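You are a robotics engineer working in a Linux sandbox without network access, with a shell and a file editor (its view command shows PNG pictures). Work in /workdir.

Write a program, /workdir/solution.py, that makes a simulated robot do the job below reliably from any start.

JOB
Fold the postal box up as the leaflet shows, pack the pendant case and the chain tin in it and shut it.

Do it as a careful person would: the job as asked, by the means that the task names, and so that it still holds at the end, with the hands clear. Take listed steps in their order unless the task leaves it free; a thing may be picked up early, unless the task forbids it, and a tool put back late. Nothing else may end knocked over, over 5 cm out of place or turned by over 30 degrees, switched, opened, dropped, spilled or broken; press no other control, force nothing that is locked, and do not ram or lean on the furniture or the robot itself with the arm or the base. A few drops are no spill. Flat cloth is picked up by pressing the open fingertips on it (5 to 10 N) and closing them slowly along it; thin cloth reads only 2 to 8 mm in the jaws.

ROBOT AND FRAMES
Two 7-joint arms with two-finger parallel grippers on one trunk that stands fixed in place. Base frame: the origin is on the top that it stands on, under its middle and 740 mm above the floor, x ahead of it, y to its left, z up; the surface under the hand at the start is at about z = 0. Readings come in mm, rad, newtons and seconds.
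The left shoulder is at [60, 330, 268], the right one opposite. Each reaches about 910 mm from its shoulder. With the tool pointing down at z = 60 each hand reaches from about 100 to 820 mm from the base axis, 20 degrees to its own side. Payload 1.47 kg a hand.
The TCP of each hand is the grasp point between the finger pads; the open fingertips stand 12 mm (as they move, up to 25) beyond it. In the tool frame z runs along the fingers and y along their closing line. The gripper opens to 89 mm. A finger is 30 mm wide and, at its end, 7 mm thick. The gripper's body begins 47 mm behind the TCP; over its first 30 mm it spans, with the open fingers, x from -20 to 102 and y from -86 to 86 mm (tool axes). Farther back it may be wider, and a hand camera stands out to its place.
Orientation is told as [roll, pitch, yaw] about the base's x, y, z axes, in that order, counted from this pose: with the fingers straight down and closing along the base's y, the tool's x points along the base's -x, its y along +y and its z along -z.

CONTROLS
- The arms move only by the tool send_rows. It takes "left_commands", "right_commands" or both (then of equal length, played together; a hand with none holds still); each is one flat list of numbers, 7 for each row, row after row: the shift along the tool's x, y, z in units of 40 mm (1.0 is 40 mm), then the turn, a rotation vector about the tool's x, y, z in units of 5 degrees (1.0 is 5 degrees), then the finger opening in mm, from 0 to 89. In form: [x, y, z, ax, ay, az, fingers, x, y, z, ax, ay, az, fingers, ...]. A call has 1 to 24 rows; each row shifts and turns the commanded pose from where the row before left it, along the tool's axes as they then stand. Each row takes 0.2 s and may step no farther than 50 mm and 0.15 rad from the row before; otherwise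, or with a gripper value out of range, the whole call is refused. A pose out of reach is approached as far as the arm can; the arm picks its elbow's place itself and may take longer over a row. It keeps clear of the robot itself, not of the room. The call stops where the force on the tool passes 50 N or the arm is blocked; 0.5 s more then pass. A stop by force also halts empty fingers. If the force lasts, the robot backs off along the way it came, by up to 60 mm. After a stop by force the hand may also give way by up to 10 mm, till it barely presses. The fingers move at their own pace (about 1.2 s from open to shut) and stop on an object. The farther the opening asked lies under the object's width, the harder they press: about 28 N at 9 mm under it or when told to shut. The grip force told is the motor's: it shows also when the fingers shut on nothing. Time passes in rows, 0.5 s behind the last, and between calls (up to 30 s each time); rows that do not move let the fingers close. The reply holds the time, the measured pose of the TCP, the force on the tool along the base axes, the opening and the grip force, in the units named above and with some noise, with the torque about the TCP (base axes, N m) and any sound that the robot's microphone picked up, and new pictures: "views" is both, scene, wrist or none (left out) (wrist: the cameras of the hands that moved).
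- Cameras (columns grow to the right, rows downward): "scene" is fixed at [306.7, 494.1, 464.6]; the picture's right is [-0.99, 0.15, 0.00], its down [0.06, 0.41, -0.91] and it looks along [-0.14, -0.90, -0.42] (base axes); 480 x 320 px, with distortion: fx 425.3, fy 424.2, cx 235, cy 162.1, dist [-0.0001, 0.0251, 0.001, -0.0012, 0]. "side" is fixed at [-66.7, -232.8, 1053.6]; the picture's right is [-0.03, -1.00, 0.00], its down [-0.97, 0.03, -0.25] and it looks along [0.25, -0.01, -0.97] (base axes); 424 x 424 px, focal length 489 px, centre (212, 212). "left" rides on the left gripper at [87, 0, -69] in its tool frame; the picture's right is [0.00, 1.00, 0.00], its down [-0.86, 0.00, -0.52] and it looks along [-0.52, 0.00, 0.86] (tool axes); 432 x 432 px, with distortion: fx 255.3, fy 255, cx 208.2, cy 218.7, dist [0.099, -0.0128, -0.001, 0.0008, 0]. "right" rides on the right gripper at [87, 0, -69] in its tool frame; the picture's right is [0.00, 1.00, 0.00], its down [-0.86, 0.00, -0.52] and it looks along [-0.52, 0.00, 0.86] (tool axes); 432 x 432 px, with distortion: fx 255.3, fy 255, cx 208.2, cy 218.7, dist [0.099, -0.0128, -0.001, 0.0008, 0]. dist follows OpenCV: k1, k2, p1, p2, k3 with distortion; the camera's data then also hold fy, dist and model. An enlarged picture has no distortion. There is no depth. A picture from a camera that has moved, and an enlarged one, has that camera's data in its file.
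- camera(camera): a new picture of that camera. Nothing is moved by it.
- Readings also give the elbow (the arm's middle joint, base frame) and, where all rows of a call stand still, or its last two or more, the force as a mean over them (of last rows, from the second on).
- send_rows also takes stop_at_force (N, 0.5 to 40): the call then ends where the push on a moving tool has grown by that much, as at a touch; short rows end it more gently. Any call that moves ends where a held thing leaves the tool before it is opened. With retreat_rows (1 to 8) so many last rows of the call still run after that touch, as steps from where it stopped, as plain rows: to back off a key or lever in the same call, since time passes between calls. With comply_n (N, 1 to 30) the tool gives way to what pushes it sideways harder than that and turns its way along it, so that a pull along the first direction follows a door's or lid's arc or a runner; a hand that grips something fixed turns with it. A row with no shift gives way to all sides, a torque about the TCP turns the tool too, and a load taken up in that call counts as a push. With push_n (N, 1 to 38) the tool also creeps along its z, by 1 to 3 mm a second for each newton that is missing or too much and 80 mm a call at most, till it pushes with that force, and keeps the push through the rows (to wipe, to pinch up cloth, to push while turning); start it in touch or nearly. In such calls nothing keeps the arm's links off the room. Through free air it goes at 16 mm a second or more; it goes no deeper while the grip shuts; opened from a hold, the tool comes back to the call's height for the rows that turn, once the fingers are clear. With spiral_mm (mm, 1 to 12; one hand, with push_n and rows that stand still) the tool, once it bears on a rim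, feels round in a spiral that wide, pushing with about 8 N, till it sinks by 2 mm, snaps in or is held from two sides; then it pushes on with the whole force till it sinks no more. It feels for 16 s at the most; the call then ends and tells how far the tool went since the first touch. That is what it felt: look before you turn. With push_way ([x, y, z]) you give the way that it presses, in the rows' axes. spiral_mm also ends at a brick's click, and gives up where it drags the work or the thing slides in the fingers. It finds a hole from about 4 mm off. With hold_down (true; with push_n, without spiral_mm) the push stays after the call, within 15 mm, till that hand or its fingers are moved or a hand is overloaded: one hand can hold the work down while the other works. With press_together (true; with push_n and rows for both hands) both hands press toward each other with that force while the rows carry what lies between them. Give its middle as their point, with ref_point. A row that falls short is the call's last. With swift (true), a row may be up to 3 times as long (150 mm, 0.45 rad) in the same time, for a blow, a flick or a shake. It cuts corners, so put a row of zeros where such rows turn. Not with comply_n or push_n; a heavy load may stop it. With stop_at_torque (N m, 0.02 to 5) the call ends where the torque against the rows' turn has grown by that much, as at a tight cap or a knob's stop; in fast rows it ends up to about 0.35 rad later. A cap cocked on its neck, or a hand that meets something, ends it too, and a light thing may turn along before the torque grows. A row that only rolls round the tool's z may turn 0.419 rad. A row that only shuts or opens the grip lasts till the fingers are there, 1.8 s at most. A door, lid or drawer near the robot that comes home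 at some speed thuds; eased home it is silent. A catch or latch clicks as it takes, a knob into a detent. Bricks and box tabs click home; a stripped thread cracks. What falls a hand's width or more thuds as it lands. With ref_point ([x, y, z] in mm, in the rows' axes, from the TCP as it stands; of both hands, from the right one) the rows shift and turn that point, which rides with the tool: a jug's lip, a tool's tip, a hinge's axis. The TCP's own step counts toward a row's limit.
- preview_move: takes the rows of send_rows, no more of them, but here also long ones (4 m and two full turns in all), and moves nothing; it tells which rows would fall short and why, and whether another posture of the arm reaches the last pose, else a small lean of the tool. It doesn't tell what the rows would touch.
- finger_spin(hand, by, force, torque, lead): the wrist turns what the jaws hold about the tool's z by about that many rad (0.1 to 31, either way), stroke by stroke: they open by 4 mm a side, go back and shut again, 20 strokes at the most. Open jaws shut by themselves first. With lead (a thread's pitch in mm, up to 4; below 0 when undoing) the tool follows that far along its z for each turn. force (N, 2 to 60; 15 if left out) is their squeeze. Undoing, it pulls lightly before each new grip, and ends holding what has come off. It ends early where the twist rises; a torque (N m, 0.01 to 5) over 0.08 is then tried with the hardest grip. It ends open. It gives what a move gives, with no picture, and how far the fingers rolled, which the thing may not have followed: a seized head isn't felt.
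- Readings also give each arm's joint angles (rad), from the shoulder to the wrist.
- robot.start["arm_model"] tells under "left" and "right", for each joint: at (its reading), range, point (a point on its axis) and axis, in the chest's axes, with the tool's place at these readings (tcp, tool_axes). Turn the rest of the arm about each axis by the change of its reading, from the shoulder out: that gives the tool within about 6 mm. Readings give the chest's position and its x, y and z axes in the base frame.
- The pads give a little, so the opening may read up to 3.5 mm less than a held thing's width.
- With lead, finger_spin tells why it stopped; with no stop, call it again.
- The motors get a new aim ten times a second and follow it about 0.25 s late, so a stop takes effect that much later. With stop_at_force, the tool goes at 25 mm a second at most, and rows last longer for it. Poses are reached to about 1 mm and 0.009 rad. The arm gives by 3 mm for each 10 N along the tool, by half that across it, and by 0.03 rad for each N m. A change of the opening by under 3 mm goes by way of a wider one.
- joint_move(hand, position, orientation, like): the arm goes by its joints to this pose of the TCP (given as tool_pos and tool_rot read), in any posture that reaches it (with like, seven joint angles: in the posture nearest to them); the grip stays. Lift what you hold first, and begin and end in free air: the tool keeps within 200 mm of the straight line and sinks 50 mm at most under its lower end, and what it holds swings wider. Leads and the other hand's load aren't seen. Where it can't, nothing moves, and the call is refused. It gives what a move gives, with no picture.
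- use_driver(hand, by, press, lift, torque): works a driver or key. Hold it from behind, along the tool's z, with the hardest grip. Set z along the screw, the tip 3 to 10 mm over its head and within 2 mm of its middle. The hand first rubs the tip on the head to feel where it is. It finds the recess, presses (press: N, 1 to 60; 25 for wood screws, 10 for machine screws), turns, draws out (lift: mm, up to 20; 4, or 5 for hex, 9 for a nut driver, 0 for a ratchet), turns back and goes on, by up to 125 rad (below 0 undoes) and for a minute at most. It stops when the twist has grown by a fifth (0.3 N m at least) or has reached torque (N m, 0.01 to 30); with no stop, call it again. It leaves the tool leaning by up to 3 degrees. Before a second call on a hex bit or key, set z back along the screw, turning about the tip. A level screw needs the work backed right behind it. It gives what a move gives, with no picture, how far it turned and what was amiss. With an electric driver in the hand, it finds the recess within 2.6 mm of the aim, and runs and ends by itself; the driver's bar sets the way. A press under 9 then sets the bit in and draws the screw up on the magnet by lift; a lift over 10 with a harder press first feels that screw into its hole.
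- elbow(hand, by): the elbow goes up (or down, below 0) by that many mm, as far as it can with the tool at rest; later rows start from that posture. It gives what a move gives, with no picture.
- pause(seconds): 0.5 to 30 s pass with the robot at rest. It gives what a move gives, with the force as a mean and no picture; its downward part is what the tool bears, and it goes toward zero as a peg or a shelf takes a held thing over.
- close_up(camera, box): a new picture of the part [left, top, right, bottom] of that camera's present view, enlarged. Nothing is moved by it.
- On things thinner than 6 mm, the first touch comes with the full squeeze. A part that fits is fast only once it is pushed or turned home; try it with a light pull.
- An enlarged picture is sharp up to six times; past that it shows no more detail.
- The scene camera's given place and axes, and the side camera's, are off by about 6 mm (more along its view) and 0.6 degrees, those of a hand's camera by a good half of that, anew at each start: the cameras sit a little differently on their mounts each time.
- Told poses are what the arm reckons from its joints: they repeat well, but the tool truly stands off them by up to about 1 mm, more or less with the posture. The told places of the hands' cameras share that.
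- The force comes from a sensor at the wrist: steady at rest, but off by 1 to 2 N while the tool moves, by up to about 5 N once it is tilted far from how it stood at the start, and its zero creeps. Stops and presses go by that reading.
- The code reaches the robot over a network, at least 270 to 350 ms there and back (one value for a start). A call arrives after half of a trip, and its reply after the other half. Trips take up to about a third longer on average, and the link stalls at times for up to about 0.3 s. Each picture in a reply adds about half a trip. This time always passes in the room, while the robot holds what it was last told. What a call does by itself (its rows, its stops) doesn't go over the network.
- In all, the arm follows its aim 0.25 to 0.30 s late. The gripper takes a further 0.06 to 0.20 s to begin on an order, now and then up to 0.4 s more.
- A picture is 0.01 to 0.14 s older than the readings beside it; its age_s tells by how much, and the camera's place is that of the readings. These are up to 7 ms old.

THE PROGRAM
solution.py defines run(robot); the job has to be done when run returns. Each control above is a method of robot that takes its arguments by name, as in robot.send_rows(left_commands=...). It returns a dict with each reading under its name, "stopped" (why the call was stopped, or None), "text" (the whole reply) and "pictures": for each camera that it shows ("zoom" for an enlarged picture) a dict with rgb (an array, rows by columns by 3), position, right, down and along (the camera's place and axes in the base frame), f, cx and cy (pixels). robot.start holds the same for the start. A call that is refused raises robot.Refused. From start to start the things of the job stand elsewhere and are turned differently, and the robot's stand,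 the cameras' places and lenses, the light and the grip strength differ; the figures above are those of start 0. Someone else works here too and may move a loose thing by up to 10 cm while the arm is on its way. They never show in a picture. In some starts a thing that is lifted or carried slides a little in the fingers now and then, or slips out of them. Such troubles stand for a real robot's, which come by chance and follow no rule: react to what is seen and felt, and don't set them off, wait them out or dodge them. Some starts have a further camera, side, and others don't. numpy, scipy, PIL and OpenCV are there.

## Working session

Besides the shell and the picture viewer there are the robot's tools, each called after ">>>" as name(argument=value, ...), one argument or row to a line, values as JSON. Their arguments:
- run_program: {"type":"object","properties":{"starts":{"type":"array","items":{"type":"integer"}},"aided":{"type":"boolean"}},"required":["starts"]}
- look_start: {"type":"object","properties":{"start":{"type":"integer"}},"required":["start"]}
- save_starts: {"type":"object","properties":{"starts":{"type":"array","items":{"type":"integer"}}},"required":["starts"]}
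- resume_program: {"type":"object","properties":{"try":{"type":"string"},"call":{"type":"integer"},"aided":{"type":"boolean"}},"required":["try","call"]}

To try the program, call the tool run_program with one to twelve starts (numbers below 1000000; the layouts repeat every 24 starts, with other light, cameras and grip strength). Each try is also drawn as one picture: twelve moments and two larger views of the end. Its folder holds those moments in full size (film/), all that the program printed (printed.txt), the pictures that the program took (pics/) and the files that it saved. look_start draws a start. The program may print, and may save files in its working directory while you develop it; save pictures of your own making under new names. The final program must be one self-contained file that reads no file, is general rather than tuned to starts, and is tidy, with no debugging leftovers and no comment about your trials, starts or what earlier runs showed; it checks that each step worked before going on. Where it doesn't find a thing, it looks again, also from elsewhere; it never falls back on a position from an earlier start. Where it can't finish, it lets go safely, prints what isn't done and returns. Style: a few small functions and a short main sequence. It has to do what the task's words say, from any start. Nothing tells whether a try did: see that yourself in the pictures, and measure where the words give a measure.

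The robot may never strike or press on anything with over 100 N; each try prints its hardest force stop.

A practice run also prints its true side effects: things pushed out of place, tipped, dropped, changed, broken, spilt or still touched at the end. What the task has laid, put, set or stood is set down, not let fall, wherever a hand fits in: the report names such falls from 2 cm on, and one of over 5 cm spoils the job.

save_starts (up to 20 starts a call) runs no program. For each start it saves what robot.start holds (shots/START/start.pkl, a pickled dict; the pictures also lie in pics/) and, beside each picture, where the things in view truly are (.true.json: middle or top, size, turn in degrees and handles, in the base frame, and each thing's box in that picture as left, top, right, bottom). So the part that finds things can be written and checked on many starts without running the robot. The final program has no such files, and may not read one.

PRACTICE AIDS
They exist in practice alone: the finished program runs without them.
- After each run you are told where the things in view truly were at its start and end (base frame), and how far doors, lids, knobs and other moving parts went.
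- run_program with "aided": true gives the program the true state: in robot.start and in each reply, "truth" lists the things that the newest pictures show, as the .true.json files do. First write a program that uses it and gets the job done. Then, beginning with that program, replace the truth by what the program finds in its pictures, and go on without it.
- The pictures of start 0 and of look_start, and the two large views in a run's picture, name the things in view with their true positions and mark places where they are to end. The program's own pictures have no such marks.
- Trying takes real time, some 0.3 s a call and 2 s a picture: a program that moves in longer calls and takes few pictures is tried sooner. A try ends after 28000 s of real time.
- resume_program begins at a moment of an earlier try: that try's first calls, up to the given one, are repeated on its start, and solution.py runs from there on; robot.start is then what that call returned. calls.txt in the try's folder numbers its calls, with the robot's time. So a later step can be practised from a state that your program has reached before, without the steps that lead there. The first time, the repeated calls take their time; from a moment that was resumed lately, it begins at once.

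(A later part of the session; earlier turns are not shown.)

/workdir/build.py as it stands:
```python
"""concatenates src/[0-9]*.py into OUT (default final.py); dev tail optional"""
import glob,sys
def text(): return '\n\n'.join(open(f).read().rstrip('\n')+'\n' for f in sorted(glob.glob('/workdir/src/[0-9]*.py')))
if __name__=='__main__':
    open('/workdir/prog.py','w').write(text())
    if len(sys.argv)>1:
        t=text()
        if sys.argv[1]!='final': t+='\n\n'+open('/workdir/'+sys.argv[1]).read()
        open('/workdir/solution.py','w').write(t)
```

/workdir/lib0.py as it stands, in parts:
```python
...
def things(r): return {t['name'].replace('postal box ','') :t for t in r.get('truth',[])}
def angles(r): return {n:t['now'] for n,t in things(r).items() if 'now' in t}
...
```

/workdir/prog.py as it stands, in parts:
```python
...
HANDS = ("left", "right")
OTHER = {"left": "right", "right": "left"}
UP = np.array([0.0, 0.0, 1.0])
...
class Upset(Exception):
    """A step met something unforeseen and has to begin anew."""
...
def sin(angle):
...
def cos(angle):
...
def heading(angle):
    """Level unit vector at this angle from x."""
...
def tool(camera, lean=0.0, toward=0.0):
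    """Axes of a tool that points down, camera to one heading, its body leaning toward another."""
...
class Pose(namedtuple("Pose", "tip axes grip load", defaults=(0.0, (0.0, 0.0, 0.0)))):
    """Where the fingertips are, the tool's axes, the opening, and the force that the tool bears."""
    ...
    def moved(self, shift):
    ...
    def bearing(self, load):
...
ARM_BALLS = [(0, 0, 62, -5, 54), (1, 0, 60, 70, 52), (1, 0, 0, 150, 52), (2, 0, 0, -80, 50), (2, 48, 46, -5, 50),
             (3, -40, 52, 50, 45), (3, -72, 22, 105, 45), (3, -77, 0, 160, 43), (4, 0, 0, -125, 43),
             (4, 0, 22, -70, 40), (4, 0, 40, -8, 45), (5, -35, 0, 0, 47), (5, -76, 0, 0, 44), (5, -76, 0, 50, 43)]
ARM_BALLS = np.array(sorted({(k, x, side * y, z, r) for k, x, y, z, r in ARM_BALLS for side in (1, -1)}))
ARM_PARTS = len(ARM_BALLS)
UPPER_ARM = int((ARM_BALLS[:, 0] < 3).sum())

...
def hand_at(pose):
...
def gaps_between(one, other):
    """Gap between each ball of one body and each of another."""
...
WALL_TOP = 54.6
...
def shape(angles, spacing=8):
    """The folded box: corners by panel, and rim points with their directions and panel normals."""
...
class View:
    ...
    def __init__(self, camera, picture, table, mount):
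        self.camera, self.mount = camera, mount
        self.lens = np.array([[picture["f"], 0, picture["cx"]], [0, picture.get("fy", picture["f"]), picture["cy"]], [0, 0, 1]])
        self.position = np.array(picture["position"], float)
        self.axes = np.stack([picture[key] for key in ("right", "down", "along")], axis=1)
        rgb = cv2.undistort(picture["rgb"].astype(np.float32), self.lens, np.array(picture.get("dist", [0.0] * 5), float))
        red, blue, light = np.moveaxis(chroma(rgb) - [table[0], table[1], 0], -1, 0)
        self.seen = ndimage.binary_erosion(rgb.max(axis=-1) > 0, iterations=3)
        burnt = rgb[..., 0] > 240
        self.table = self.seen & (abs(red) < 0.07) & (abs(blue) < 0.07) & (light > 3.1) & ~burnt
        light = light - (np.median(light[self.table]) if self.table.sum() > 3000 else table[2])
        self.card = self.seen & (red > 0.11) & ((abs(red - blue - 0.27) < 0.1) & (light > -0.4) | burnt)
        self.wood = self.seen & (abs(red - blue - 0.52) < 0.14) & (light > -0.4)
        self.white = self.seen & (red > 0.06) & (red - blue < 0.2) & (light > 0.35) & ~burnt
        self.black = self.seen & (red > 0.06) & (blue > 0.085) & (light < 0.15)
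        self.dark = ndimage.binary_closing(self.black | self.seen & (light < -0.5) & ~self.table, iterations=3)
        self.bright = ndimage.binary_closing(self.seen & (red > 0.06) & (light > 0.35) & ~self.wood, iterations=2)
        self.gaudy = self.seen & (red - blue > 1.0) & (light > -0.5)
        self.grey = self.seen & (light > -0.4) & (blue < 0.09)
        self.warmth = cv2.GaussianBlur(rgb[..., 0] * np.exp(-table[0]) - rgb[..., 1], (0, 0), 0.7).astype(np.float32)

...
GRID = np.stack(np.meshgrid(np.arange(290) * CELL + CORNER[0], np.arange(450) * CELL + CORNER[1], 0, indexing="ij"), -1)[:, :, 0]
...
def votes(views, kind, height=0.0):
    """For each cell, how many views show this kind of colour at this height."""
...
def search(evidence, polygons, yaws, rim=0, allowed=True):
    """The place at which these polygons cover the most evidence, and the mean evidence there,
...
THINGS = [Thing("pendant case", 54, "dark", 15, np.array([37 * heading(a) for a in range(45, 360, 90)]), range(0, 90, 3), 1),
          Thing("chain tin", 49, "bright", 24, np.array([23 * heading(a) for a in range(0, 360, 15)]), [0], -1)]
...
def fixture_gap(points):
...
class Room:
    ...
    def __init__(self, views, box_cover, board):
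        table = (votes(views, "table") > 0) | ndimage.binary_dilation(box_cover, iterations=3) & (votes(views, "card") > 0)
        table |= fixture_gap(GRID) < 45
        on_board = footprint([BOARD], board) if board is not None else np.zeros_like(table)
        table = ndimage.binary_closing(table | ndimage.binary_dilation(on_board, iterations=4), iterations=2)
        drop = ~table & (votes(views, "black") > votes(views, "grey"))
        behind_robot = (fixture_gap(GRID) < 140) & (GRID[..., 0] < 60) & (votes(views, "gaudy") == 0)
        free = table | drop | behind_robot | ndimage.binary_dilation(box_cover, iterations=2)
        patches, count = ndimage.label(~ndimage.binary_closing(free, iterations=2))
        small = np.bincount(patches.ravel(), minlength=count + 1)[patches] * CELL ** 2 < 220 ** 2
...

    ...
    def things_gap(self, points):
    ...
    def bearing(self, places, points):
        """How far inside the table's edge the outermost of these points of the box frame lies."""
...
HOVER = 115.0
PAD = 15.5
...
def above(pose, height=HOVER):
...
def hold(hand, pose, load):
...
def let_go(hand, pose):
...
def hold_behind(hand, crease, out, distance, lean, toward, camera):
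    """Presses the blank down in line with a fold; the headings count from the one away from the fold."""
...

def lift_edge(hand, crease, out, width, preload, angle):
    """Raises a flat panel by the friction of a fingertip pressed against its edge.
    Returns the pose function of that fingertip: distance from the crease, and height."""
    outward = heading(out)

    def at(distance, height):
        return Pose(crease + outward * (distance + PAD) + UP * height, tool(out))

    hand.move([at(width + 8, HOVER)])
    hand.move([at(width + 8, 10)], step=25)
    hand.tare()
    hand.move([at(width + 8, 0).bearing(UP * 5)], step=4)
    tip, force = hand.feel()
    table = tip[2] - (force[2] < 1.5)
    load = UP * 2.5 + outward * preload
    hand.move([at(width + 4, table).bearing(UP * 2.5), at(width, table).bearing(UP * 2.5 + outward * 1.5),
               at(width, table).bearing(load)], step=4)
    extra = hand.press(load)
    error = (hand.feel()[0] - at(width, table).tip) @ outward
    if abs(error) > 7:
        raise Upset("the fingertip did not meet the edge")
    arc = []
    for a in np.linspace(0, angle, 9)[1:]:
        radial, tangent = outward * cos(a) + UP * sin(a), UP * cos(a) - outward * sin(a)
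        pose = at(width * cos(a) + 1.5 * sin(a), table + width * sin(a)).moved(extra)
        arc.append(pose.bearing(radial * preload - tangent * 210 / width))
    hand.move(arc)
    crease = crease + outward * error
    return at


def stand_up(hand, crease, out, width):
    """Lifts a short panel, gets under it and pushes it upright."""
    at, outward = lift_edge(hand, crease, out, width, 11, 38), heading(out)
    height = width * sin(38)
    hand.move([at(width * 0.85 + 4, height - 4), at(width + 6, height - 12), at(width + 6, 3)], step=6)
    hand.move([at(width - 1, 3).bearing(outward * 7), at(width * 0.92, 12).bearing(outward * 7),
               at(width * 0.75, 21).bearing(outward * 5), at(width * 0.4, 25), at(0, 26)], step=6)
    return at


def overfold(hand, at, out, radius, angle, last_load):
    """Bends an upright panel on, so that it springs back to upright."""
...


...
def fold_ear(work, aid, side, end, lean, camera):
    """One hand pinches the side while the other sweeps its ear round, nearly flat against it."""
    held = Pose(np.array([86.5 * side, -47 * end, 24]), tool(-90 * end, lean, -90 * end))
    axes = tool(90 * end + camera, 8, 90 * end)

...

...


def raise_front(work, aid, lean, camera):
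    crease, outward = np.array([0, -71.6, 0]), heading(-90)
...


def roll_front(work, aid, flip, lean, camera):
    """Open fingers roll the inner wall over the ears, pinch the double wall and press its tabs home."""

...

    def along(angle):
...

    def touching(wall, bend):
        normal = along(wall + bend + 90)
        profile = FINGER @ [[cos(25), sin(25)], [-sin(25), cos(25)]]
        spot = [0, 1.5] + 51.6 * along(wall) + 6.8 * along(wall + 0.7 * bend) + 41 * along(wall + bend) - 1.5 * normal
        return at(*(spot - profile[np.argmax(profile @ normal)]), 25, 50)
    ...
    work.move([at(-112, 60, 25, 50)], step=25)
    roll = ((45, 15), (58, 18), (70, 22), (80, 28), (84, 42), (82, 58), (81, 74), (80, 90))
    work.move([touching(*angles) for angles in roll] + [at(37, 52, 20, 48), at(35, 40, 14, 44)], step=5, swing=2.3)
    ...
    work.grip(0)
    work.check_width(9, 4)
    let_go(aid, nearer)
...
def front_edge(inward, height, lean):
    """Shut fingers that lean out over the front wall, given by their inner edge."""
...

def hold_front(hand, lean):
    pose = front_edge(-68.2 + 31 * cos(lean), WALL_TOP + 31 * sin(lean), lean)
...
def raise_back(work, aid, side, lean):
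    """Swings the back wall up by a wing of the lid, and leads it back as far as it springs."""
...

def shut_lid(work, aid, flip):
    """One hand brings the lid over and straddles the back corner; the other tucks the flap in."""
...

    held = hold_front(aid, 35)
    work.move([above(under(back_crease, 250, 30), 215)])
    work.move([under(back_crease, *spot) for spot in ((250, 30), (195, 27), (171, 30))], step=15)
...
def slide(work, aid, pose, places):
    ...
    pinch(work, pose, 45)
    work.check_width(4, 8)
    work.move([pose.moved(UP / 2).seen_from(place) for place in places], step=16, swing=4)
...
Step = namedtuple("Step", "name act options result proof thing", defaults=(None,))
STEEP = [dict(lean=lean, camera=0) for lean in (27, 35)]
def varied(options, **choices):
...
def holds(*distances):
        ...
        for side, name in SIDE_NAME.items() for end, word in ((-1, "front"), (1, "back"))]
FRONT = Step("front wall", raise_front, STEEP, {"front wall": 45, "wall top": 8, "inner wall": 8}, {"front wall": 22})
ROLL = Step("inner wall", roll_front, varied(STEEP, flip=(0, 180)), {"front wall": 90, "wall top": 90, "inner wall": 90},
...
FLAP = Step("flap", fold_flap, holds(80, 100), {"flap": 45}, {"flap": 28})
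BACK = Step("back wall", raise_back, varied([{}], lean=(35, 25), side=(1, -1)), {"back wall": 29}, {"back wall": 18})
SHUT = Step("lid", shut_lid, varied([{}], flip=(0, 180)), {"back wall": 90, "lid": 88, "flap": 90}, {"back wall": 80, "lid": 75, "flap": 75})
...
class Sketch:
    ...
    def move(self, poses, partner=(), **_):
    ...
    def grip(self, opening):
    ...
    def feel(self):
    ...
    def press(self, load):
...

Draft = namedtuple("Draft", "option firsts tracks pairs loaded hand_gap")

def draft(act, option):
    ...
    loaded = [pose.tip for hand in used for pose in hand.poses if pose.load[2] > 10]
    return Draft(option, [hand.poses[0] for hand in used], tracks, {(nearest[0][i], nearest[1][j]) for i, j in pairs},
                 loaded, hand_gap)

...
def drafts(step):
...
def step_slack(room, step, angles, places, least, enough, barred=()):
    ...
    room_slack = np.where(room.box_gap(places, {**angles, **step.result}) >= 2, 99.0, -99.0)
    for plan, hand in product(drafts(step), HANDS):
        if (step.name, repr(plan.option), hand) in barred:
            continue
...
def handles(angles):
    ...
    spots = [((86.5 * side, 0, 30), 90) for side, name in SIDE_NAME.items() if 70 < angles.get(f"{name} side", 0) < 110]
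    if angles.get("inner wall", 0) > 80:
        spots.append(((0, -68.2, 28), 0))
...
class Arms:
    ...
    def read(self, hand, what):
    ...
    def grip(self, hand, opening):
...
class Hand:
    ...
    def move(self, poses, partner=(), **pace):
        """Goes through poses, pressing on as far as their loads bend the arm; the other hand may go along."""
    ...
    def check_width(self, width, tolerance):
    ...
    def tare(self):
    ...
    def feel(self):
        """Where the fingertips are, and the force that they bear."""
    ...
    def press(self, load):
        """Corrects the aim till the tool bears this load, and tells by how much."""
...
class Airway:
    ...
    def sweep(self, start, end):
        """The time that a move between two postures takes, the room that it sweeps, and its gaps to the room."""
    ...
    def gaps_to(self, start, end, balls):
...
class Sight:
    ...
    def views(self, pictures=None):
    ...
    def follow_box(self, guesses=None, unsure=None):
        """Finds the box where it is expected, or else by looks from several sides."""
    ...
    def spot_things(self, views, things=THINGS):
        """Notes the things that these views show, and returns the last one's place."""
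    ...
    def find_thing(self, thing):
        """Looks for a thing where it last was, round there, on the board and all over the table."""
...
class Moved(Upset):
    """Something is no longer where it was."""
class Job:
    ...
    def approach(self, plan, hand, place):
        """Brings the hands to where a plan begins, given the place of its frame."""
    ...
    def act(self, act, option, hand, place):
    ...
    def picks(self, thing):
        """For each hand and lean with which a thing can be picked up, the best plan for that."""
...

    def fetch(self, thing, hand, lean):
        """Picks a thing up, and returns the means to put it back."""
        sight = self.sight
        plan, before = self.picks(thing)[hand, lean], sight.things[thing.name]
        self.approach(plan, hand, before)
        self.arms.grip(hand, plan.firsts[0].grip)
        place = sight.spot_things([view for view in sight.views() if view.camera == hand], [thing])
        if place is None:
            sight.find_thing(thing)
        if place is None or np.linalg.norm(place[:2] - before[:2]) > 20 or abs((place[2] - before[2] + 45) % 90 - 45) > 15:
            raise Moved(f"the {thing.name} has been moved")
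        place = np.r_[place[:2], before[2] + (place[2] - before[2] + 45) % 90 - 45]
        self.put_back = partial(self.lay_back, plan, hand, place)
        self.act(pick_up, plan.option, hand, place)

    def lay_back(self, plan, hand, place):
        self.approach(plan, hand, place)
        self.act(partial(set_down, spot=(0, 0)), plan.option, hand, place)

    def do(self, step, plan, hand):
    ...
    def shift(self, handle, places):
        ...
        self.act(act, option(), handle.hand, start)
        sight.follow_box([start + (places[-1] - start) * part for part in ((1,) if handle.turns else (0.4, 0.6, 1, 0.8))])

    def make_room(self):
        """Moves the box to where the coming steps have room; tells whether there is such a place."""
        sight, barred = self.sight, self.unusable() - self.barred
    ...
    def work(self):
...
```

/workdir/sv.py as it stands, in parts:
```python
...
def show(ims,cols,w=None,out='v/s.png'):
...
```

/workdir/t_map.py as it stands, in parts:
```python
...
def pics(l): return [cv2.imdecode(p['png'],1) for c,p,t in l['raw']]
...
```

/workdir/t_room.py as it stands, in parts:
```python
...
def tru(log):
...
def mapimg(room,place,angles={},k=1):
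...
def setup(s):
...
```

View /workdir/v/s.png

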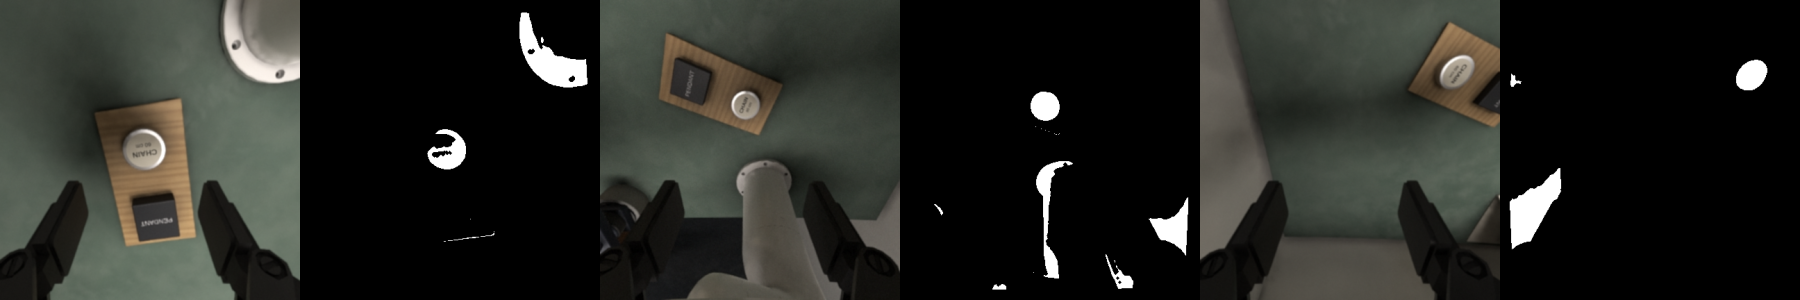

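```bash
cd /workdir; python3 - <<'E'
import re
def sub(f,a,b,n=1):
    t=open(f).read(); assert t.count(a)>=1,(f,a); open(f,'w').write(t.replace(a,b) if n==0 else t.replace(a,b,n))
open('ed.py','w').write('''def sub(f,a,b):
    f='/workdir/src/'+f+'.py' if '.' not in f else f
    t=open(f).read(); assert t.count(a)==1,(f,t.count(a),a); open(f,'w').write(t.replace(a,b))
def between(f,a,b,new):
    f='/workdir/src/'+f+'.py' if '.' not in f else f
    t=open(f).read(); assert t.count(a)==1,(f,t.count(a),a); i=t.index(a); j=t.index(b,i+1) if b else len(t); open(f,'w').write(t[:i]+new+t[j:])
''')
from ed import *
sub('1_arm','UPPER_ARM = int((ARM_BALLS[:, 0] < 3).sum())','UPPER_ARM = int((ARM_BALLS[:, 0] < 2).sum())')
sub('4_room','''        behind_robot = (fixture_gap(GRID) < 140) & (GRID[..., 0] < 60) & (votes(views, "gaudy") == 0)
''','''        abreast = table[abs(GRID[:, 0, 0] - 80) < 60].mean(axis=0) > 0.5
        behind_robot = abreast & (fixture_gap(GRID) < 220) & (GRID[..., 0] < 60) & (votes(views, "gaudy") == 0)
''')
between('5_steps','def lift_edge','def overfold','''def lift_edge(hand, crease, out, width, preload, angle):
    """Raises a panel, unless it is up already, by the friction of a fingertip pressed against its edge.
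    Returns the pose function of that fingertip: distance from the crease, and height."""
    outward = heading(out)

    def at(distance, height):
        return Pose(crease + outward * (distance + PAD) + UP * height, tool(out))

    hand.move([at(width + 8, HOVER)])
    hand.move([at(width + 8, 10)], step=25)
    hand.tare()
    hand.move([at(width + 8, 0).bearing(UP * 5)], step=4)
    tip, force = hand.feel()
    table = tip[2] - (force[2] < 1.5)
    load = UP * 2.5 + outward * preload
    hand.move([at(width + 4, table).bearing(UP * 2.5), at(width, table).bearing(UP * 2.5 + outward * 1.5),
               at(width, table).bearing(load)], step=4)
    extra = hand.press(load)
    error = (hand.feel()[0] - at(width, table).tip) @ outward
    if error > 7:
        raise Upset("the fingertip met something short of the edge")
    way = []
    if error > -7:
        for a in np.linspace(0, angle, 9)[1:]:
            radial, tangent = outward * cos(a) + UP * sin(a), UP * cos(a) - outward * sin(a)
            pose = at(width * cos(a) + 1.5 * sin(a), table + width * sin(a)).moved(extra)
            way.append(pose.bearing(radial * preload - tangent * 210 / width))
        crease = crease + outward * error
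        way += [at(width * cos(angle) + 7, width * sin(angle) - 4), at(width + 6, width * sin(angle) - 12)]
    hand.move(way or [at(width + 6, 3)], step=max(6, width / 10))
    return at


def stand_up(hand, crease, out, width):
    """Lifts a short panel, gets under it and pushes it upright."""
    at, outward = lift_edge(hand, crease, out, width, 11, 38), heading(out)
    hand.move([at(width + 6, 3), at(width - 1, 3).bearing(outward * 7), at(width * 0.92, 12).bearing(outward * 7),
               at(width * 0.75, 21).bearing(outward * 5), at(width * 0.4, 25), at(0, 26)], step=6)
    return at


''')
sub('5_steps','held = Pose(np.array([86.5 * side, -47 * end, 24]), tool(-90 * end, lean, -90 * end))',
 'held = Pose(np.array([86.5 * side, (22 * sin(lean) / cos(lean) - 46) * end, 30]), tool(-90 * end, lean, -90 * end))')
between('5_steps','def raise_front','def roll_front','''def raise_front(work, aid, flip, slant, lean, camera):
    """The far edge is lifted a little; then the pad of a slanting finger gets under the wall and stands it up."""
    crease, outward = np.array([0, -71.6, 0]), heading(-90)

    def at(distance, height, part=1.0):
        tip = crease + outward * (distance - 38 * cos(slant)) + UP * (height + 38 * sin(slant))
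        return Pose(tip, tool(-90 + (flip + 90) * part, slant * part, -90), 76)

    def under(angle):
        radial, tangent = outward * cos(angle) + UP * sin(angle), UP * cos(angle) - outward * sin(angle)
        ramp = max(90 - slant, angle)
        spot = 53 * radial - 1.5 * tangent + UP * 1.5 - 10 * (outward * cos(ramp) + UP * sin(ramp))
        return at(spot @ outward, spot[2]).bearing(radial * 2 - tangent * 5)

    held = hold_behind(aid, crease, -90, 107.6, lean, 0, camera)
    lift_edge(work, crease, -90, 107.4, 8, 42)
    work.move([at(150, 70, 1 / 3), at(135, 70, 2 / 3), at(118, 60)])
    work.move([at(118, 5)], step=20)
    work.move([at(60, 4)] + [under(angle) for angle in (15, 25, 35, 45, 55, 70, 80, 89)], step=6)
    away = under(55).moved(-110 * under(55).axes[:, 2])
    work.move([under(70).moved(0), under(55).moved(0), away], step=15)
    let_go(aid, held)


''')
sub('5_steps','''    def touching(wall, bend):''','''    def touching(wall, bend, distance):''')
sub('5_steps','6.8 * along(wall + 0.7 * bend) + 41 * along(wall + bend)','6.8 * along(wall + 0.7 * bend) + distance * along(wall + bend)')
sub('5_steps','roll = ((45, 15), (58, 18), (70, 22), (80, 28), (84, 42), (82, 58), (81, 74), (80, 90))',
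 'roll = (45, 15, 34), (58, 18, 34), (70, 22, 34), (80, 28, 34), (84, 42, 37), (82, 58, 40), (81, 74, 41), (80, 90, 41)')
sub('5_steps','work.check_width(9, 4)','work.check_width(12, 6)')
between('5_steps','def hold_front','def shut_lid','''def raise_back(work, aid, side, **holding):
    """Swings the back wall up by a wing of the lid, pulling a little so that the lid stays in line with it."""

    def wing(angle, grip, back=0):
        axes = tool(90, 30 - angle * 0.8, 90)
        radial, tangent = np.array([0, cos(angle), sin(angle)]), np.array([0, -sin(angle), cos(angle)])
        tip = np.array([82 * side, 71.6, 1.5]) + 131 * radial + PAD * tangent - back * axes[:, 2]
        return Pose(tip, axes, grip, -2.5 * (radial + tangent) * (grip == 0))

    held = hold_behind(aid, np.array([0, 71.6, 0]), 90, **holding)
    work.move([above(wing(0, 36, 55))])
    work.move([wing(0, 36, 55)])
    work.move([wing(0, 36)], step=10)
    work.grip(0)
    work.check_width(4, 2.5)
    work.move([wing(a, 0) for a in range(5, 76, 5)], step=10)
    work.move([wing(a, 0).moved(0) for a in (65, 55, 42)], step=15)
    work.grip(36)
    work.move([wing(42, 36, 90)], step=20)
    let_go(aid, held)


''')
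sub('5_steps','''    held = hold_front(aid, 35)
''','''    held = front_edge(-68.2 + 31 * cos(35), WALL_TOP + 31 * sin(35), 35)
    hold(aid, held, [0, -1, 22])
''')
sub('5_steps','work.check_width(4, 8)','work.check_width(7, 5.5)')
sub('5_steps','FRONT = Step("front wall", raise_front, STEEP, {"front wall": 45, "wall top": 8, "inner wall": 8}, {"front wall": 22})',
 'FRONT = Step("front wall", raise_front, varied(STEEP, flip=(0, -180), slant=(35, 28)), {"front wall": 45, "wall top": 14, "inner wall": 2}, {"front wall": 28})')
sub('5_steps','varied([{}], lean=(35, 25), side=(1, -1))','varied(holds(62, 82), side=(1, -1))')
sub('6_plan','"option firsts tracks pairs loaded hand_gap"','"option firsts tracks pairs loaded holder hand_gap"')
sub('6_plan','''    return Draft(option, [hand.poses[0] for hand in used], tracks, {(nearest[0][i], nearest[1][j]) for i, j in pairs},
                 loaded, hand_gap)''','''    holder = [hand_at(pose) for pose in aid.poses if pose.load[2] > 10 and pose.tip[2] < 20]
    return Draft(option, [hand.poses[0] for hand in used], tracks, {(nearest[0][i], nearest[1][j]) for i, j in pairs},
                 loaded, holder, hand_gap)''')
sub('6_plan','''    for plan, hand in product(drafts(step), HANDS):
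''','''    rim = shape(angles)[1]
    walls = rim[rim[:, 2] > 8], np.zeros((rim[:, 2] > 8).sum())
    fitting = [plan for plan in drafts(step) if all(gaps_between(balls, walls).min(initial=0) > -5 for balls in plan.holder)]
    for plan, hand in product(fitting, HANDS):
''')
sub('6_plan','if angles.get("inner wall", 0) > 80:','if min(angles.get("front wall", 0), angles.get("inner wall", 0)) > 80:')
E
cat t_i2.py; cat t_plan.py
```

```text
from t_room import *
np.set_printoptions(precision=0,suppress=True)
def one(s):
    log,tr,V,p0,p,d,b,room=setup(s); T=tru(log); out=[s]
    allowed=(room.support>0)&(fixture_gap(GRID)>5)
    for th in THINGS:
        f=[search(votes([v],th.shade,25)*allowed,[th.outline],th.yaws,rim=4) for v in V]; c=T[th.name]['centre'][:2]
        good=[x for x in f if np.linalg.norm(x[0][:2]-c)<20]; bad=[x[1] for x in f if np.linalg.norm(x[0][:2]-c)>=20]
        g=max(good,key=lambda x:x[1]) if good else (np.zeros(3),0)
        out+=['|',g[0][:2]-c,round((g[0][2]-T[th.name]['yaw']+45)%90-45) if th.slot>0 else '',round(float(g[1]),2),'false',round(float(max(bad+[0])),2)]
    return out
if __name__=='__main__':
    from multiprocessing import Pool
    with Pool(2) as P:
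        for o in P.map(one,range(24)): print(*o)
from t_room import *
np.set_printoptions(precision=0,suppress=True)
def simulate(s,verbose=True):
    log,tr,V,p0,place,d,b,room=setup(s); angles={}; out=[]; ims=[mapimg(room,place)]; T=time.time()
    stages=[list(SIDES),list(EARS),[FRONT],[ROLL],WINGS+[FLAP],[BACK],[SHUT],[FLUSH]]; shifts=0
    while stages:
        if not stages[0]: stages.pop(0); continue
        res=[step_slack(room,st,angles,place[None],8,25) for st in stages[0]]; k=int(np.argmax([r[0][0] for r in res]))
        lo=8
        if res[k][0][0]<8:
            for least in (14,9,3):
                t=time.time(); roads=Roads(room,place,angles,min(least,8)); t1=time.time()
                goal=best_place(room,roads,stages,angles,least,())
                if goal is not None: break
            if goal is None or shifts>12:
                if res[k][0][0]<3: out.append('STUCK '+str([x.name for x in stages[0]])); break
            else:
                legs=roads.legs(goal); place=roads.places[goal]; shifts+=1
                out.append(f"\n   {'shift' if legs[0][0].turns else 'drag'}{[(l[0].hand[0],len(l[1])) for l in legs]}->{place} m{least} c{roads.cost[goal]:.0f} ({t1-t:.0f}+{time.time()-t1:.0f}s)")
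                ims.append(mapimg(room,place,angles))
                if least>=8: continue
                res=[step_slack(room,st,angles,place[None],3,25) for st in stages[0]]; k=int(np.argmax([r[0][0] for r in res]))
        st=stages[0].pop(k); plan,h=res[k][1][0]; angles={**angles,**st.result}
        out.append(f"{''.join(w[0] for w in st.name.split()) if ' ' in st.name else st.name}:{h[0]}{res[k][0][0]:.0f}")
    print(s,round(time.time()-T),'s',*out,flush=True); return ims
if __name__=='__main__':
    from multiprocessing import Pool
    with Pool(2) as p: R=p.map(simulate,list(map(int,sys.argv[1:])),1)
    n=max(map(len,R)); ims=[]
    for r in R: ims+=[i[20:230,60:390] for i in r]+[r[0][20:230,60:390]*0]*(n-len(r))
    show(ims,n,250)
```

```bash
cd /workdir; python3 - <<'E'
from ed import *
sub('3_see','self.bright = ndimage.binary_closing(self.seen & (red > 0.06) & (light > 0.35) & ~self.wood, iterations=2)',
 'self.bright = ndimage.binary_closing(self.seen & (red > 0.06) & (light > 0.1) & ~self.wood, iterations=4)')
between('9_job','    def fetch(','    def lay_back','''    def fetch(self, thing, hand, lean):
        """Picks a thing up, and notes how to put it back."""
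        sight = self.sight
        plan, before = self.picks(thing)[hand, lean], sight.things[thing.name]
        self.approach(plan, hand, before)
        self.arms.grip(hand, plan.firsts[0].grip)
        seen = sight.spot_things([view for view in sight.views() if view.camera == hand], [thing]) is not None
        if not seen:
            sight.find_thing(thing)
        place = sight.things[thing.name]
        place[2] = before[2] + (place[2] - before[2] + 45) % 90 - 45
        if np.linalg.norm(place - before) > 20:
            raise Moved(f"the {thing.name} has been moved")
        if not seen:
            self.approach(plan, hand, place)
        self.put_back = partial(self.lay_back, plan, hand, place)
        self.act(pick_up, plan.option, hand, place)

''')
sub('9_job','''        sight.follow_box([start + (places[-1] - start) * part for part in ((1,) if handle.turns else (0.4, 0.6, 1, 0.8))])
''','''        sight.follow_box([start + (places[-1] - start) * part for part in ((1,) if handle.turns else (0.4, 0.6, 1, 0.8))])
        if np.linalg.norm(sight.place - start) < np.linalg.norm(places[-1] - start) / 5 - 2:
            raise Upset("the box does not follow")
''')
E
python3 build.py; cat t_room.py | head -40; cat > t_i2.py <<'E'
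from t_room import *
np.set_printoptions(precision=0,suppress=True)
def one(s):
    log,tr,V,p0,p,d,b,room=setup(s); T=tru(log); out=[s]
    for th in THINGS:
        allowed=(room.support>0)&(fixture_gap(GRID)>5); f=[]
        bare = votes(V, "table", th.level) + votes(V, "wood", th.level) > 0
        allowed = allowed & ~ndimage.binary_erosion(bare, iterations=2); c=T[th.name]['centre'][:2]
        near=np.linalg.norm(GRID[...,:2]-c,axis=-1)<30
        E=[votes([v],th.shade,th.level) for v in V]
        g=max([search(e,[th.outline],th.yaws[::3],4,allowed&near) for e in E],key=lambda x:x[1]); bad=max([search(e,[th.outline],th.yaws[::3],4,allowed&~near) for e in E],key=lambda x:x[1])
        out+=['|',g[0][:2]-c,round(float(g[1]),2),'false',round(float(bad[1]),2)]
    return out
if __name__=='__main__':
    from multiprocessing import Pool
    with Pool(2) as P:
        for o in P.map(one,range(24)): print(*o)
E
export OMP_NUM_THREADS=1 OPENBLAS_NUM_THREADS=1; time python3 t_i2.py
```

```text
from t_see import *
import time,sys
def wrist(log,tr):
    ps=[(k,p) for k,p,r in pics(log) if k in HANDS]; col={c:table_colour([p for k,p in ps if k==c]) for c in HANDS}
    return [View(k,p,col[k],tr.mount(k)) for k,p in ps]
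def tru(log):
    T={}
    for r in log:
        for t in r.get('truth',[]): T[t['name']]=t
    return T
def boxpose(T):
    K={'postal box':(0,0),'postal box left side':(-86.5,0),'postal box right side':(86.5,0),'postal box back wall':(0,71.6),'postal box front wall':(0,-71.6),'postal box lid':(0,122.6),'postal box lid flap':(0,255.7)}
    a=np.array([K[n] for n in K if n in T]); w=np.array([T[n].get('pivot',T[n].get('centre'))[:2] for n in K if n in T])
    a0,w0=a-a.mean(0),w-w.mean(0); y=np.degrees(np.arctan2((a0[:,0]*w0[:,1]-a0[:,1]*w0[:,0]).sum(),(a0*w0).sum()))
    return np.r_[w.mean(0)-turn(UP,y)[:2,:2]@a.mean(0),y]
def mapimg(room,place,angles={},k=1):
    im=np.zeros(GRID.shape[:2]+(3,),np.uint8); im[room.support>0]=(60,130,80)
    for (h,d),c in zip(room.loose[:1]+room.fixed,((170,90,20),(230,220,0),(200,200,220))): im[d<0]=c
    im[footprint(shape(angles)[0],place)]=(240,200,130); im[fixture_gap(GRID)<0]=(90,90,90)
    return im[::-1,::-1].copy()
def setup(s):
    log=survey(s); tr=Tracker(); V=wrist(log,tr)
    p0=search_box(V,{},range(-180,180,5)); p,_,d=tr.fit(V[2:],p0,{},learn=True); b=search_board(V)
    return log,tr,V,p0,p,d,b,Room(V,footprint(shape({})[0],p),b)
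if __name__=='__main__':
    ims=[]
    for s in map(int,sys.argv[1:]):
        t0=time.time(); log,tr,V,p0,p,d,b,room=setup(s); T=tru(log); tp=boxpose(T); tb=T['order board']
        print(s,'coarse',p0-tp,'fit',p-tp,round(d,2),'board',b[:2]-tb['centre'][:2],(b[2]-tb['yaw']+90)%180-90,'m',tr.mounts.round(1),round(time.time()-t0,1))
        ims.append(mapimg(room,p))
    show(ims,4,380)
0 | [2. 0.] 0.98 false 0.65 | [-1. -2.] 0.99 false 0.69
1 | [3. 0.] 0.99 false 0.65 | [-5. -1.] 0.91 false 0.59
2 | [-5.  3.] 0.97 false 0.68 | [-1.  5.] 0.93 false 0.84
3 | [-2. -5.] 0.98 false 0.62 | [1. 2.] 1.0 false 0.63
4 | [-2. -4.] 0.97 false 0.65 | [ 3. -1.] 1.0 false 0.68
5 | [1. 0.] 0.9 false 0.66 | [2. 0.] 0.99 false 0.59
6 | [ 2. -3.] 1.0 false 0.77 | [1. 1.] 0.93 false 0.71
7 | [ 0. -1.] 1.0 false 0.71 | [-7. -5.] 0.92 false 0.73
8 | [0. 0.] 0.99 false 0.66 | [0. 1.] 0.97 false 0.72
9 | [ 1. -1.] 0.95 false 0.65 | [1. 1.] 0.95 false 0.68
10 | [ 1. -2.] 0.98 false 0.67 | [-1. -4.] 0.94 false 0.67
11 | [0. 0.] 0.94 false 0.6 | [-2.  1.] 0.92 false 0.61
12 | [3. 1.] 0.96 false 0.75 | [2. 1.] 0.91 false 0.65
13 | [-2.  4.] 0.99 false 0.71 | [-3.  4.] 0.94 false 0.71
14 | [1. 1.] 0.94 false 0.69 | [1. 1.] 0.94 false 0.63
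15 | [ 0. -3.] 0.93 false 0.63 | [2. 1.] 0.94 false 0.67
16 | [-4. -1.] 0.93 false 0.63 | [2. 1.] 0.98 false 0.64
17 | [ 1. -6.] 0.92 false 0.7 | [-2. -2.] 0.99 false 0.58
18 | [ 0. -3.] 0.96 false 0.65 | [-2.  0.] 0.99 false 0.65
19 | [9. 2.] 0.58 false 0.65 | [-5. -3.] 0.97 false 0.7
20 | [1. 2.] 1.0 false 0.64 | [ 2. -1.] 1.0 false 0.64
21 | [1. 0.] 1.0 false 0.61 | [ 1. -1.] 0.98 false 0.72
22 | [-2. -1.] 0.98 false 0.65 | [-1.  0.] 0.99 false 0.64
23 | [ 0. -1.] 0.96 false 0.63 | [-1. -3.] 0.99 false 0.72
real	0m38.609s
user	1m11.836s
sys	0m1.956s
```

```bash
cd /workdir; cat dry2.py; export OMP_NUM_THREADS=1 OPENBLAS_NUM_THREADS=1; timeout 560 python3 t_plan.py 1 7 3 19 14 17 2>&1 | cut -c1-200
```

```text
"""dev: whole program on a kinematic stand-in with drawn pictures. usage: dry2.py LAYOUT..."""
import sys,io,time,traceback,contextlib
from t_room import *
import prog
np.set_printoptions(precision=0,suppress=True)
class Fake:
    class Refused(Exception): pass
    def __init__(s,n):
        log=survey(n); s.start=log[0]; s.old=[(k,p) for k,p,r in pics(log[1:]) if k in HANDS]; T=tru(log)
        s.col={c:table_colour([p for k,p in s.old if k==c]) for c in HANDS}
        s.place=boxpose(T); s.angles={}; s.r=dict(s.start); s.t=0; s.n=0; s.worst=[]; s.job=None; s.ctx=''
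        b=T['order board']; s.board=np.r_[b['centre'][:2],b['yaw']]; s.things={t.name:np.r_[T[t.name]['centre'][:2],b['yaw']] for t in THINGS}
        s.p={h:[np.array(s.r[h+'_tool_pos']),Rotation.from_euler('xyz',s.r[h+'_tool_rot']).as_matrix()@TOOL_DOWN,s.r[h+'_opening'],np.array(s.r[h+'_joint angles'])] for h in HANDS}
    def out(s):
        r=dict(stopped=None,t=s.t); s.n+=1
        for h,(p,R,g,q) in s.p.items():
            r.update({h+'_tool_pos':p,h+'_tool_rot':Rotation.from_matrix(R@TOOL_DOWN).as_euler('xyz'),h+'_opening':g,h+'_force':np.zeros(3),h+'_joint angles':q})
        return r
    def chk(s,kind):
        B={h:body(h,s.p[h][3],s.p[h][2]) for h in HANDS}; g=gaps_between(*B.values()).min(); s.worst.append((g,'arms',kind,s.ctx))
        if s.job.sight.room and 'case' not in s.ctx and 'tin' not in s.ctx:
            for h in HANDS: s.worst.append((s.job.sight.room.arm_gap(h,B[h]),'room',kind,s.ctx))
        if kind=='jm':
            box=to_base(s.place,box_points(s.angles))
            for h in HANDS: s.worst.append((gaps_between(B[h],(box,np.zeros(len(box)))).min(),'box',kind,s.ctx))
    def send_rows(s,left_commands=None,right_commands=None,**kw):
        rows={h:np.reshape(c,(-1,7)) for h,c in(('left',left_commands),('right',right_commands)) if c}
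        n={len(c) for c in rows.values()}; assert len(n)==1; n=n.pop(); s.t+=.2*n+.9
        for i in range(n):
            for h,c in rows.items():
                w=c[i]; p,R,g,q=s.p[h]; assert n<=24 and np.linalg.norm(w[:3])*40<=50 and np.radians(np.linalg.norm(w[3:6])*5)<=.15 and 0<=w[6]<=89
                p,R=p+R@w[:3]*40,R@Rotation.from_rotvec(np.radians(w[3:6]*5)).as_matrix(); g=max(w[6],50) if s.job.arms.carrier==h else w[6]
                q,sp=solve(h,Pose(p+R[:,2]*tip_length(g),R,g)); s.worst.append((sp*250,'reach','rows',s.ctx)); s.p[h]=[p,R,g,q]
            s.chk('rows')
        return s.out()
    def joint_move(s,hand,position,orientation,like):
        q0=s.p[hand][3]; s.t+=1.7+1.05*abs(like-q0).max()
        for q in np.linspace(q0,like,25): s.p[hand][3]=q; s.chk('jm')
        s.p[hand][:2]=np.array(position),Rotation.from_euler('xyz',orientation).as_matrix()@TOOL_DOWN
        return s.out()
    def pause(s,seconds): s.t+=seconds; return s.out()
    def camera(s,camera):
        s.t+=.6; s.n+=1
        for i,(k,p) in enumerate(s.old):
            if k==camera: return dict(pictures={k:s.old.pop(i)[1]})
        p,R=s.p[camera][:2]; c=s.col[camera]
        pic=dict(position=p+R@[87,0,-69],right=R[:,1],down=R@unit(np.array([-.86,0,-.52])),along=R@unit(np.array([-.52,0,.86])),f=255,cx=216,cy=216)
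        colour=lambda r,b,l:tuple(float(x) for x in np.minimum(np.exp(np.array([c[0]+r,0,c[1]+b])+np.log(90)+l),255))
        im=np.zeros((432,432,3),np.uint8); im[:]=colour(0,0,0); A=np.stack([pic[k] for k in('right','down','along')],1)
        def poly(P,col):
            L=(P-pic['position'])@A; cv2.fillPoly(im,[np.round((L[:,:2]/np.maximum(L[:,2:],10)*255+216)*16).astype(np.int32)],col,cv2.LINE_AA,4)
        poly(to_base(s.board,BOARD),colour(.32,-.19,.3))
        for P in shape(s.angles)[0]: poly(to_base(s.place,P),colour(.2,-.04,.7))
        for t in THINGS:
            if t.name in s.things: poly(to_base(s.things[t.name],t.outline*1.06+UP*t.level),colour(.14,.12,-.4) if t.slot>0 else colour(.16,.03,.8))
        return dict(pictures={camera:dict(pic,rgb=im)})
prog.compliance=lambda h,q:np.zeros((3,3)); Hand.press=lambda s,l:np.zeros(3); Hand.check_width=lambda s,*a:None
_act,_do=Job.act,Job.do
def act(j,a,option,hand,place):
    f=j.arms.robot; name=getattr(a,'func',a).__name__; f.log.append(f'{name[:5]}' if name in('slide','drag','nudge') else ''); _act(j,a,option,hand,place)
    if a in (slide,drag):
        d=option['places'][-1]*(1 if a is slide else .7); f.place=np.r_[to_base(f.place,np.array([[d[0],d[1],0]]))[0,:2],f.place[2]+d[2]]; f.log[-1]=f"{name[0].upper()}{hand[0]}"
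    elif name=='nudge':
        d=prog.nudged(**option)*[1,1,.85]; f.place=np.r_[to_base(f.place,np.array([[d[0],d[1],0]]))[0,:2],f.place[2]+d[2]]; f.log[-1]=f"N{hand[0]}"
    elif a is pick_up: f.things.pop(f.step.name)
    else: f.angles.update(f.step.result); f.log.append(''.join(w[0] for w in f.step.name.split())+':'+hand[0]+(f'@{f.place}' if f.place is not f.last else '')); f.last=f.place
def do(j,step,*a): j.arms.robot.step=step; j.arms.robot.ctx=step.name; _do(j,step,*a); j.arms.robot.ctx='after '+step.name.split()[0]
Job.act,Job.do=act,do
_init=Job.__init__
def init(j,robot): _init(j,robot); robot.job=j
Job.__init__=init
def one(n):
    f=Fake(n); f.log=[]; f.last=None; t=time.time(); o=io.StringIO()
    with contextlib.redirect_stdout(o):
        try: prog.run(f)
        except Exception: print(traceback.format_exc()[-900:])
    w={}
    for g,*k in sorted(f.worst,key=lambda x:x[0]):
        if g<6: w.setdefault((k[0],k[1]),(round(g),k[2]))
    txt=[l for l in o.getvalue().splitlines() if not l.startswith('done')]
    return f"{n}: cpu {time.time()-t:.0f} sim {f.t:.0f} calls {f.n} "+' '.join(x for x in f.log if x and ('-v' in sys.argv or ':' not in x)).replace('  ',' ')+(f'\n   tight {w}' if w else '')+''.join('\n   '+l for l in txt)
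if __name__=='__main__':
    from multiprocessing import Pool
    with Pool(2) as P:
        for o in P.imap(one,[int(a) for a in sys.argv[1:] if a[0]!='-']): print(o,flush=True)
7 40 s rs:r18 
   shift[('r', 30)]->[ 424. -201.  194.] m14 c1095 (2+8s) ls:r24 rfe:l31 lbe:r25 rbe:r17 
   shift[('l', 30)]->[304. 379. 546.] m14 c929 (4+5s) lfe:l44 fw:l28 iw:l25 flap:r25 rw:r12 
   shift[('l', 18)]->[324.  39. 546.] m14 c606 (7+7s) lw:l31 bw:r25 lid:r24 le:l82
1 50 s 
   drag[('r', 4)]->[164. 179. -79.] m14 c326 (1+2s) rs:r21 
   shift[('l', 23)]->[264. 179.  86.] m14 c1061 (2+5s) ls:r26 lfe:l28 lbe:r25 
   shift[('r', 11)]->[264. 299. 371.] m14 c706 (2+3s) rfe:r18 rbe:l18 fw:r15 iw:r9 
   shift[('r', 7)]->[244. 259. 686.] m14 c402 (5+6s) flap:l27 lw:l20 
   shift[('l', 7)]->[ 144.  179. 1008.] m14 c440 (5+3s) rw:r27 
   shift[('l', 12)]->[ 324.  179. 1091.] m14 c567 (5+3s) bw:l26 lid:l24 le:l82
3 47 s rs:r23 
   shift[('l', 16)]->[336. 396. -55.] m14 c729 (2+7s) ls:l24 rfe:r24 rbe:l22 
   shift[('l', 16)]->[256. 356. 193.] m14 c694 (3+5s) lfe:l25 lbe:r22 fw:l21 
   shift[('l', 4)]->[316. 336. 545.] m14 c316 (4+2s) iw:l23 flap:r26 
   shift[('l', 6)]->[236. 436. 575.] m14 c406 (5+6s) lw:l29 rw:r29 
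   shift[('l', 23)]->[316. 176. 725.] m14 c976 (5+5s) bw:l36 lid:l26 le:l82
19 66 s 
   drag[('r', 14)]->[ 247. -107.   23.] m14 c370 (2+10s) ls:l29 rs:l26 
   shift[('l', 16)]->[387.  33. 271.] m14 c667 (4+15s) lfe:r23 rfe:l15 rbe:l14 lbe:l14 
   shift[('r', 13)]->[ 347. -207.  346.] m14 c590 (5+6s) fw:r18 iw:r28 flap:l26 lw:l22 rw:l15 
   shift[('r', 26)]->[ 327. -107.  533.] m14 c863 (7+10s) bw:r20 lid:r21 le:l96
14 46 s rs:l27 
   shift[('r', 6)]->[269.  16.  93.] m14 c389 (2+9s) ls:r25 lbe:l22 rbe:r18 rfe:r18 lfe:l16 
   shift[('r', 13)]->[329.  76. 363.] m14 c563 (3+3s) fw:r20 iw:r19 flap:l22 
   shift[('r', 16)]->[169.  56. 618.] m14 c876 (6+8s) rw:r30 lw:l18 bw:r14 
   shift[('r', 14)]->[369. -24. 903.] m14 c664 (8+1s) lid:r26 le:l49
17 49 s rs:r23 
   shift[('l', 22)]->[299.  40.  96.] m14 c773 (2+11s) ls:r30 rbe:r25 rfe:r25 lfe:l22 lbe:l21 
   shift[('l', 18)]->[299. 380. 194.] m14 c707 (4+4s) fw:l19 iw:l20 flap:r38 rw:r18 
   shift[('l', 21)]->[199. -20. 261.] m14 c768 (7+6s) lw:l42 bw:r29 
   shift[('r', 11)]->[359.  80. 546.] m14 c566 (9+1s) lid:r28 le:l82
```

```bash
cd /workdir; export OMP_NUM_THREADS=1 OPENBLAS_NUM_THREADS=1; cat > t_d3.py <<'E'
from dry2 import *
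import dry2
_r=prog.route
def route(aw,acc):
    m,c=_r(aw,acc)
    if c>100:
        at={h:0 for h in HANDS}; print('ROUTE',round(c),m,file=sys.stderr)
        for h,e in m:
            sw=aw[h].sweep(at[h],e); o=aw[OTHER[h]].sweep(at[OTHER[h]],at[OTHER[h]]); k=sw.gaps.argmin()
            cen,rad=sw.balls[0][k],sw.balls[1]; room=aw[h].room; tg=room.things_gap(cen)-rad; b=tg.argmin()
            print('  ',h,at[h],e,'room',sw.gaps.round()[[0,k,-1]],'things',tg[b].round(),b,cen[b].round(),'box',gaps_between((cen,rad),aw[h].box).min().round(),'other',aw[h].gaps_to(at[h],e,o.balls).min().round(),file=sys.stderr); at[h]=e
    return m,c
prog.route=route
print(one(int(sys.argv[1])))
E
(timeout 500 python3 t_d3.py 2 -v 2>&1 | cut -c1-260 | awk '!s[$0]++' | head -30) & (timeout 500 python3 dry2.py -v 1 | cut -c1-500); wait
```

```text
1: cpu 75 sim 821 calls 456 Dr Dr rs:r@[160. 186. -79.] Sl ls:r@[279. 185. -4.] rfe:r rbe:l Sl lfe:l@[259. 362. 191.] lbe:r fw:l Sl iw:l@[298. 383. 191.] f:r Sl lw:l@[178. 483. 228.] rw:r Sl Sl bw:l@[316. 125. 363.] ct:r pc:l l:l le:l
   tight {('room', 'jm'): (5, 'left front ear')}
ROUTE 1487 (('left', 4), ('right', 2), ('right', 17), ('left', 8), ('right', 1))
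   left 0 4 room [65. 63. 63.] things 63.0 6 [-61. 447. 511.] box 225.0 other 95.0
   right 0 2 room [50. 46. 46.] things 65.0 35 [-200. -115.  280.] box 143.0 other 237.0
   right 2 17 room [ 46. -26.  63.] things 76.0 7 [  58. -485.  519.] box 178.0 other 40.0
   left 4 8 room [ 63. -68.  61.] things -68.0 35 [365. 458. 355.] box 306.0 other 89.0
   right 17 1 room [63. 60. 60.] things 139.0 6 [  43. -418.  550.] box 60.0 other 225.0
ROUTE 1487 (('left', 4), ('left', 8), ('right', 2), ('right', 17), ('right', 1))
   left 4 8 room [ 63. -68.  61.] things -68.0 35 [365. 458. 355.] box 306.0 other 235.0
   right 0 2 room [50. 46. 46.] things 65.0 35 [-200. -115.  280.] box 143.0 other 220.0
   right 2 17 room [ 46. -26.  63.] things 76.0 7 [  58. -485.  519.] box 178.0 other 133.0
2: cpu 117 sim 457 calls 262 Dr Dr ls:r@[177. 157. 114.] Sr rs:l@[257. -43. 437.] rbe:r lfe:l lbe:l rfe:r Sl fw:l@[ 197. -103. 452.] iw:l f:r
   anew: there is no free way for the arms
   giving up, there is no room for the right wing; not done: right wing, left wing, back wall, pendant case, chain tin, lid, lid's edge
```

```bash
cd /workdir; export OMP_NUM_THREADS=1 OPENBLAS_NUM_THREADS=1; cat > t_m2.py <<'E'
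from t_room import *
ims=[]
for s in map(int,sys.argv[1:]):
    log,tr,V,p0,p,d,b,room=setup(s); P=[p_['rgb'] for k,p_,r in pics(log) if k in HANDS]
    ims+=[mapimg(room,p)]+P[2:6]
show(ims,5,330)
E
python3 t_m2.py 2 13 20
```

```text
(no output)
```

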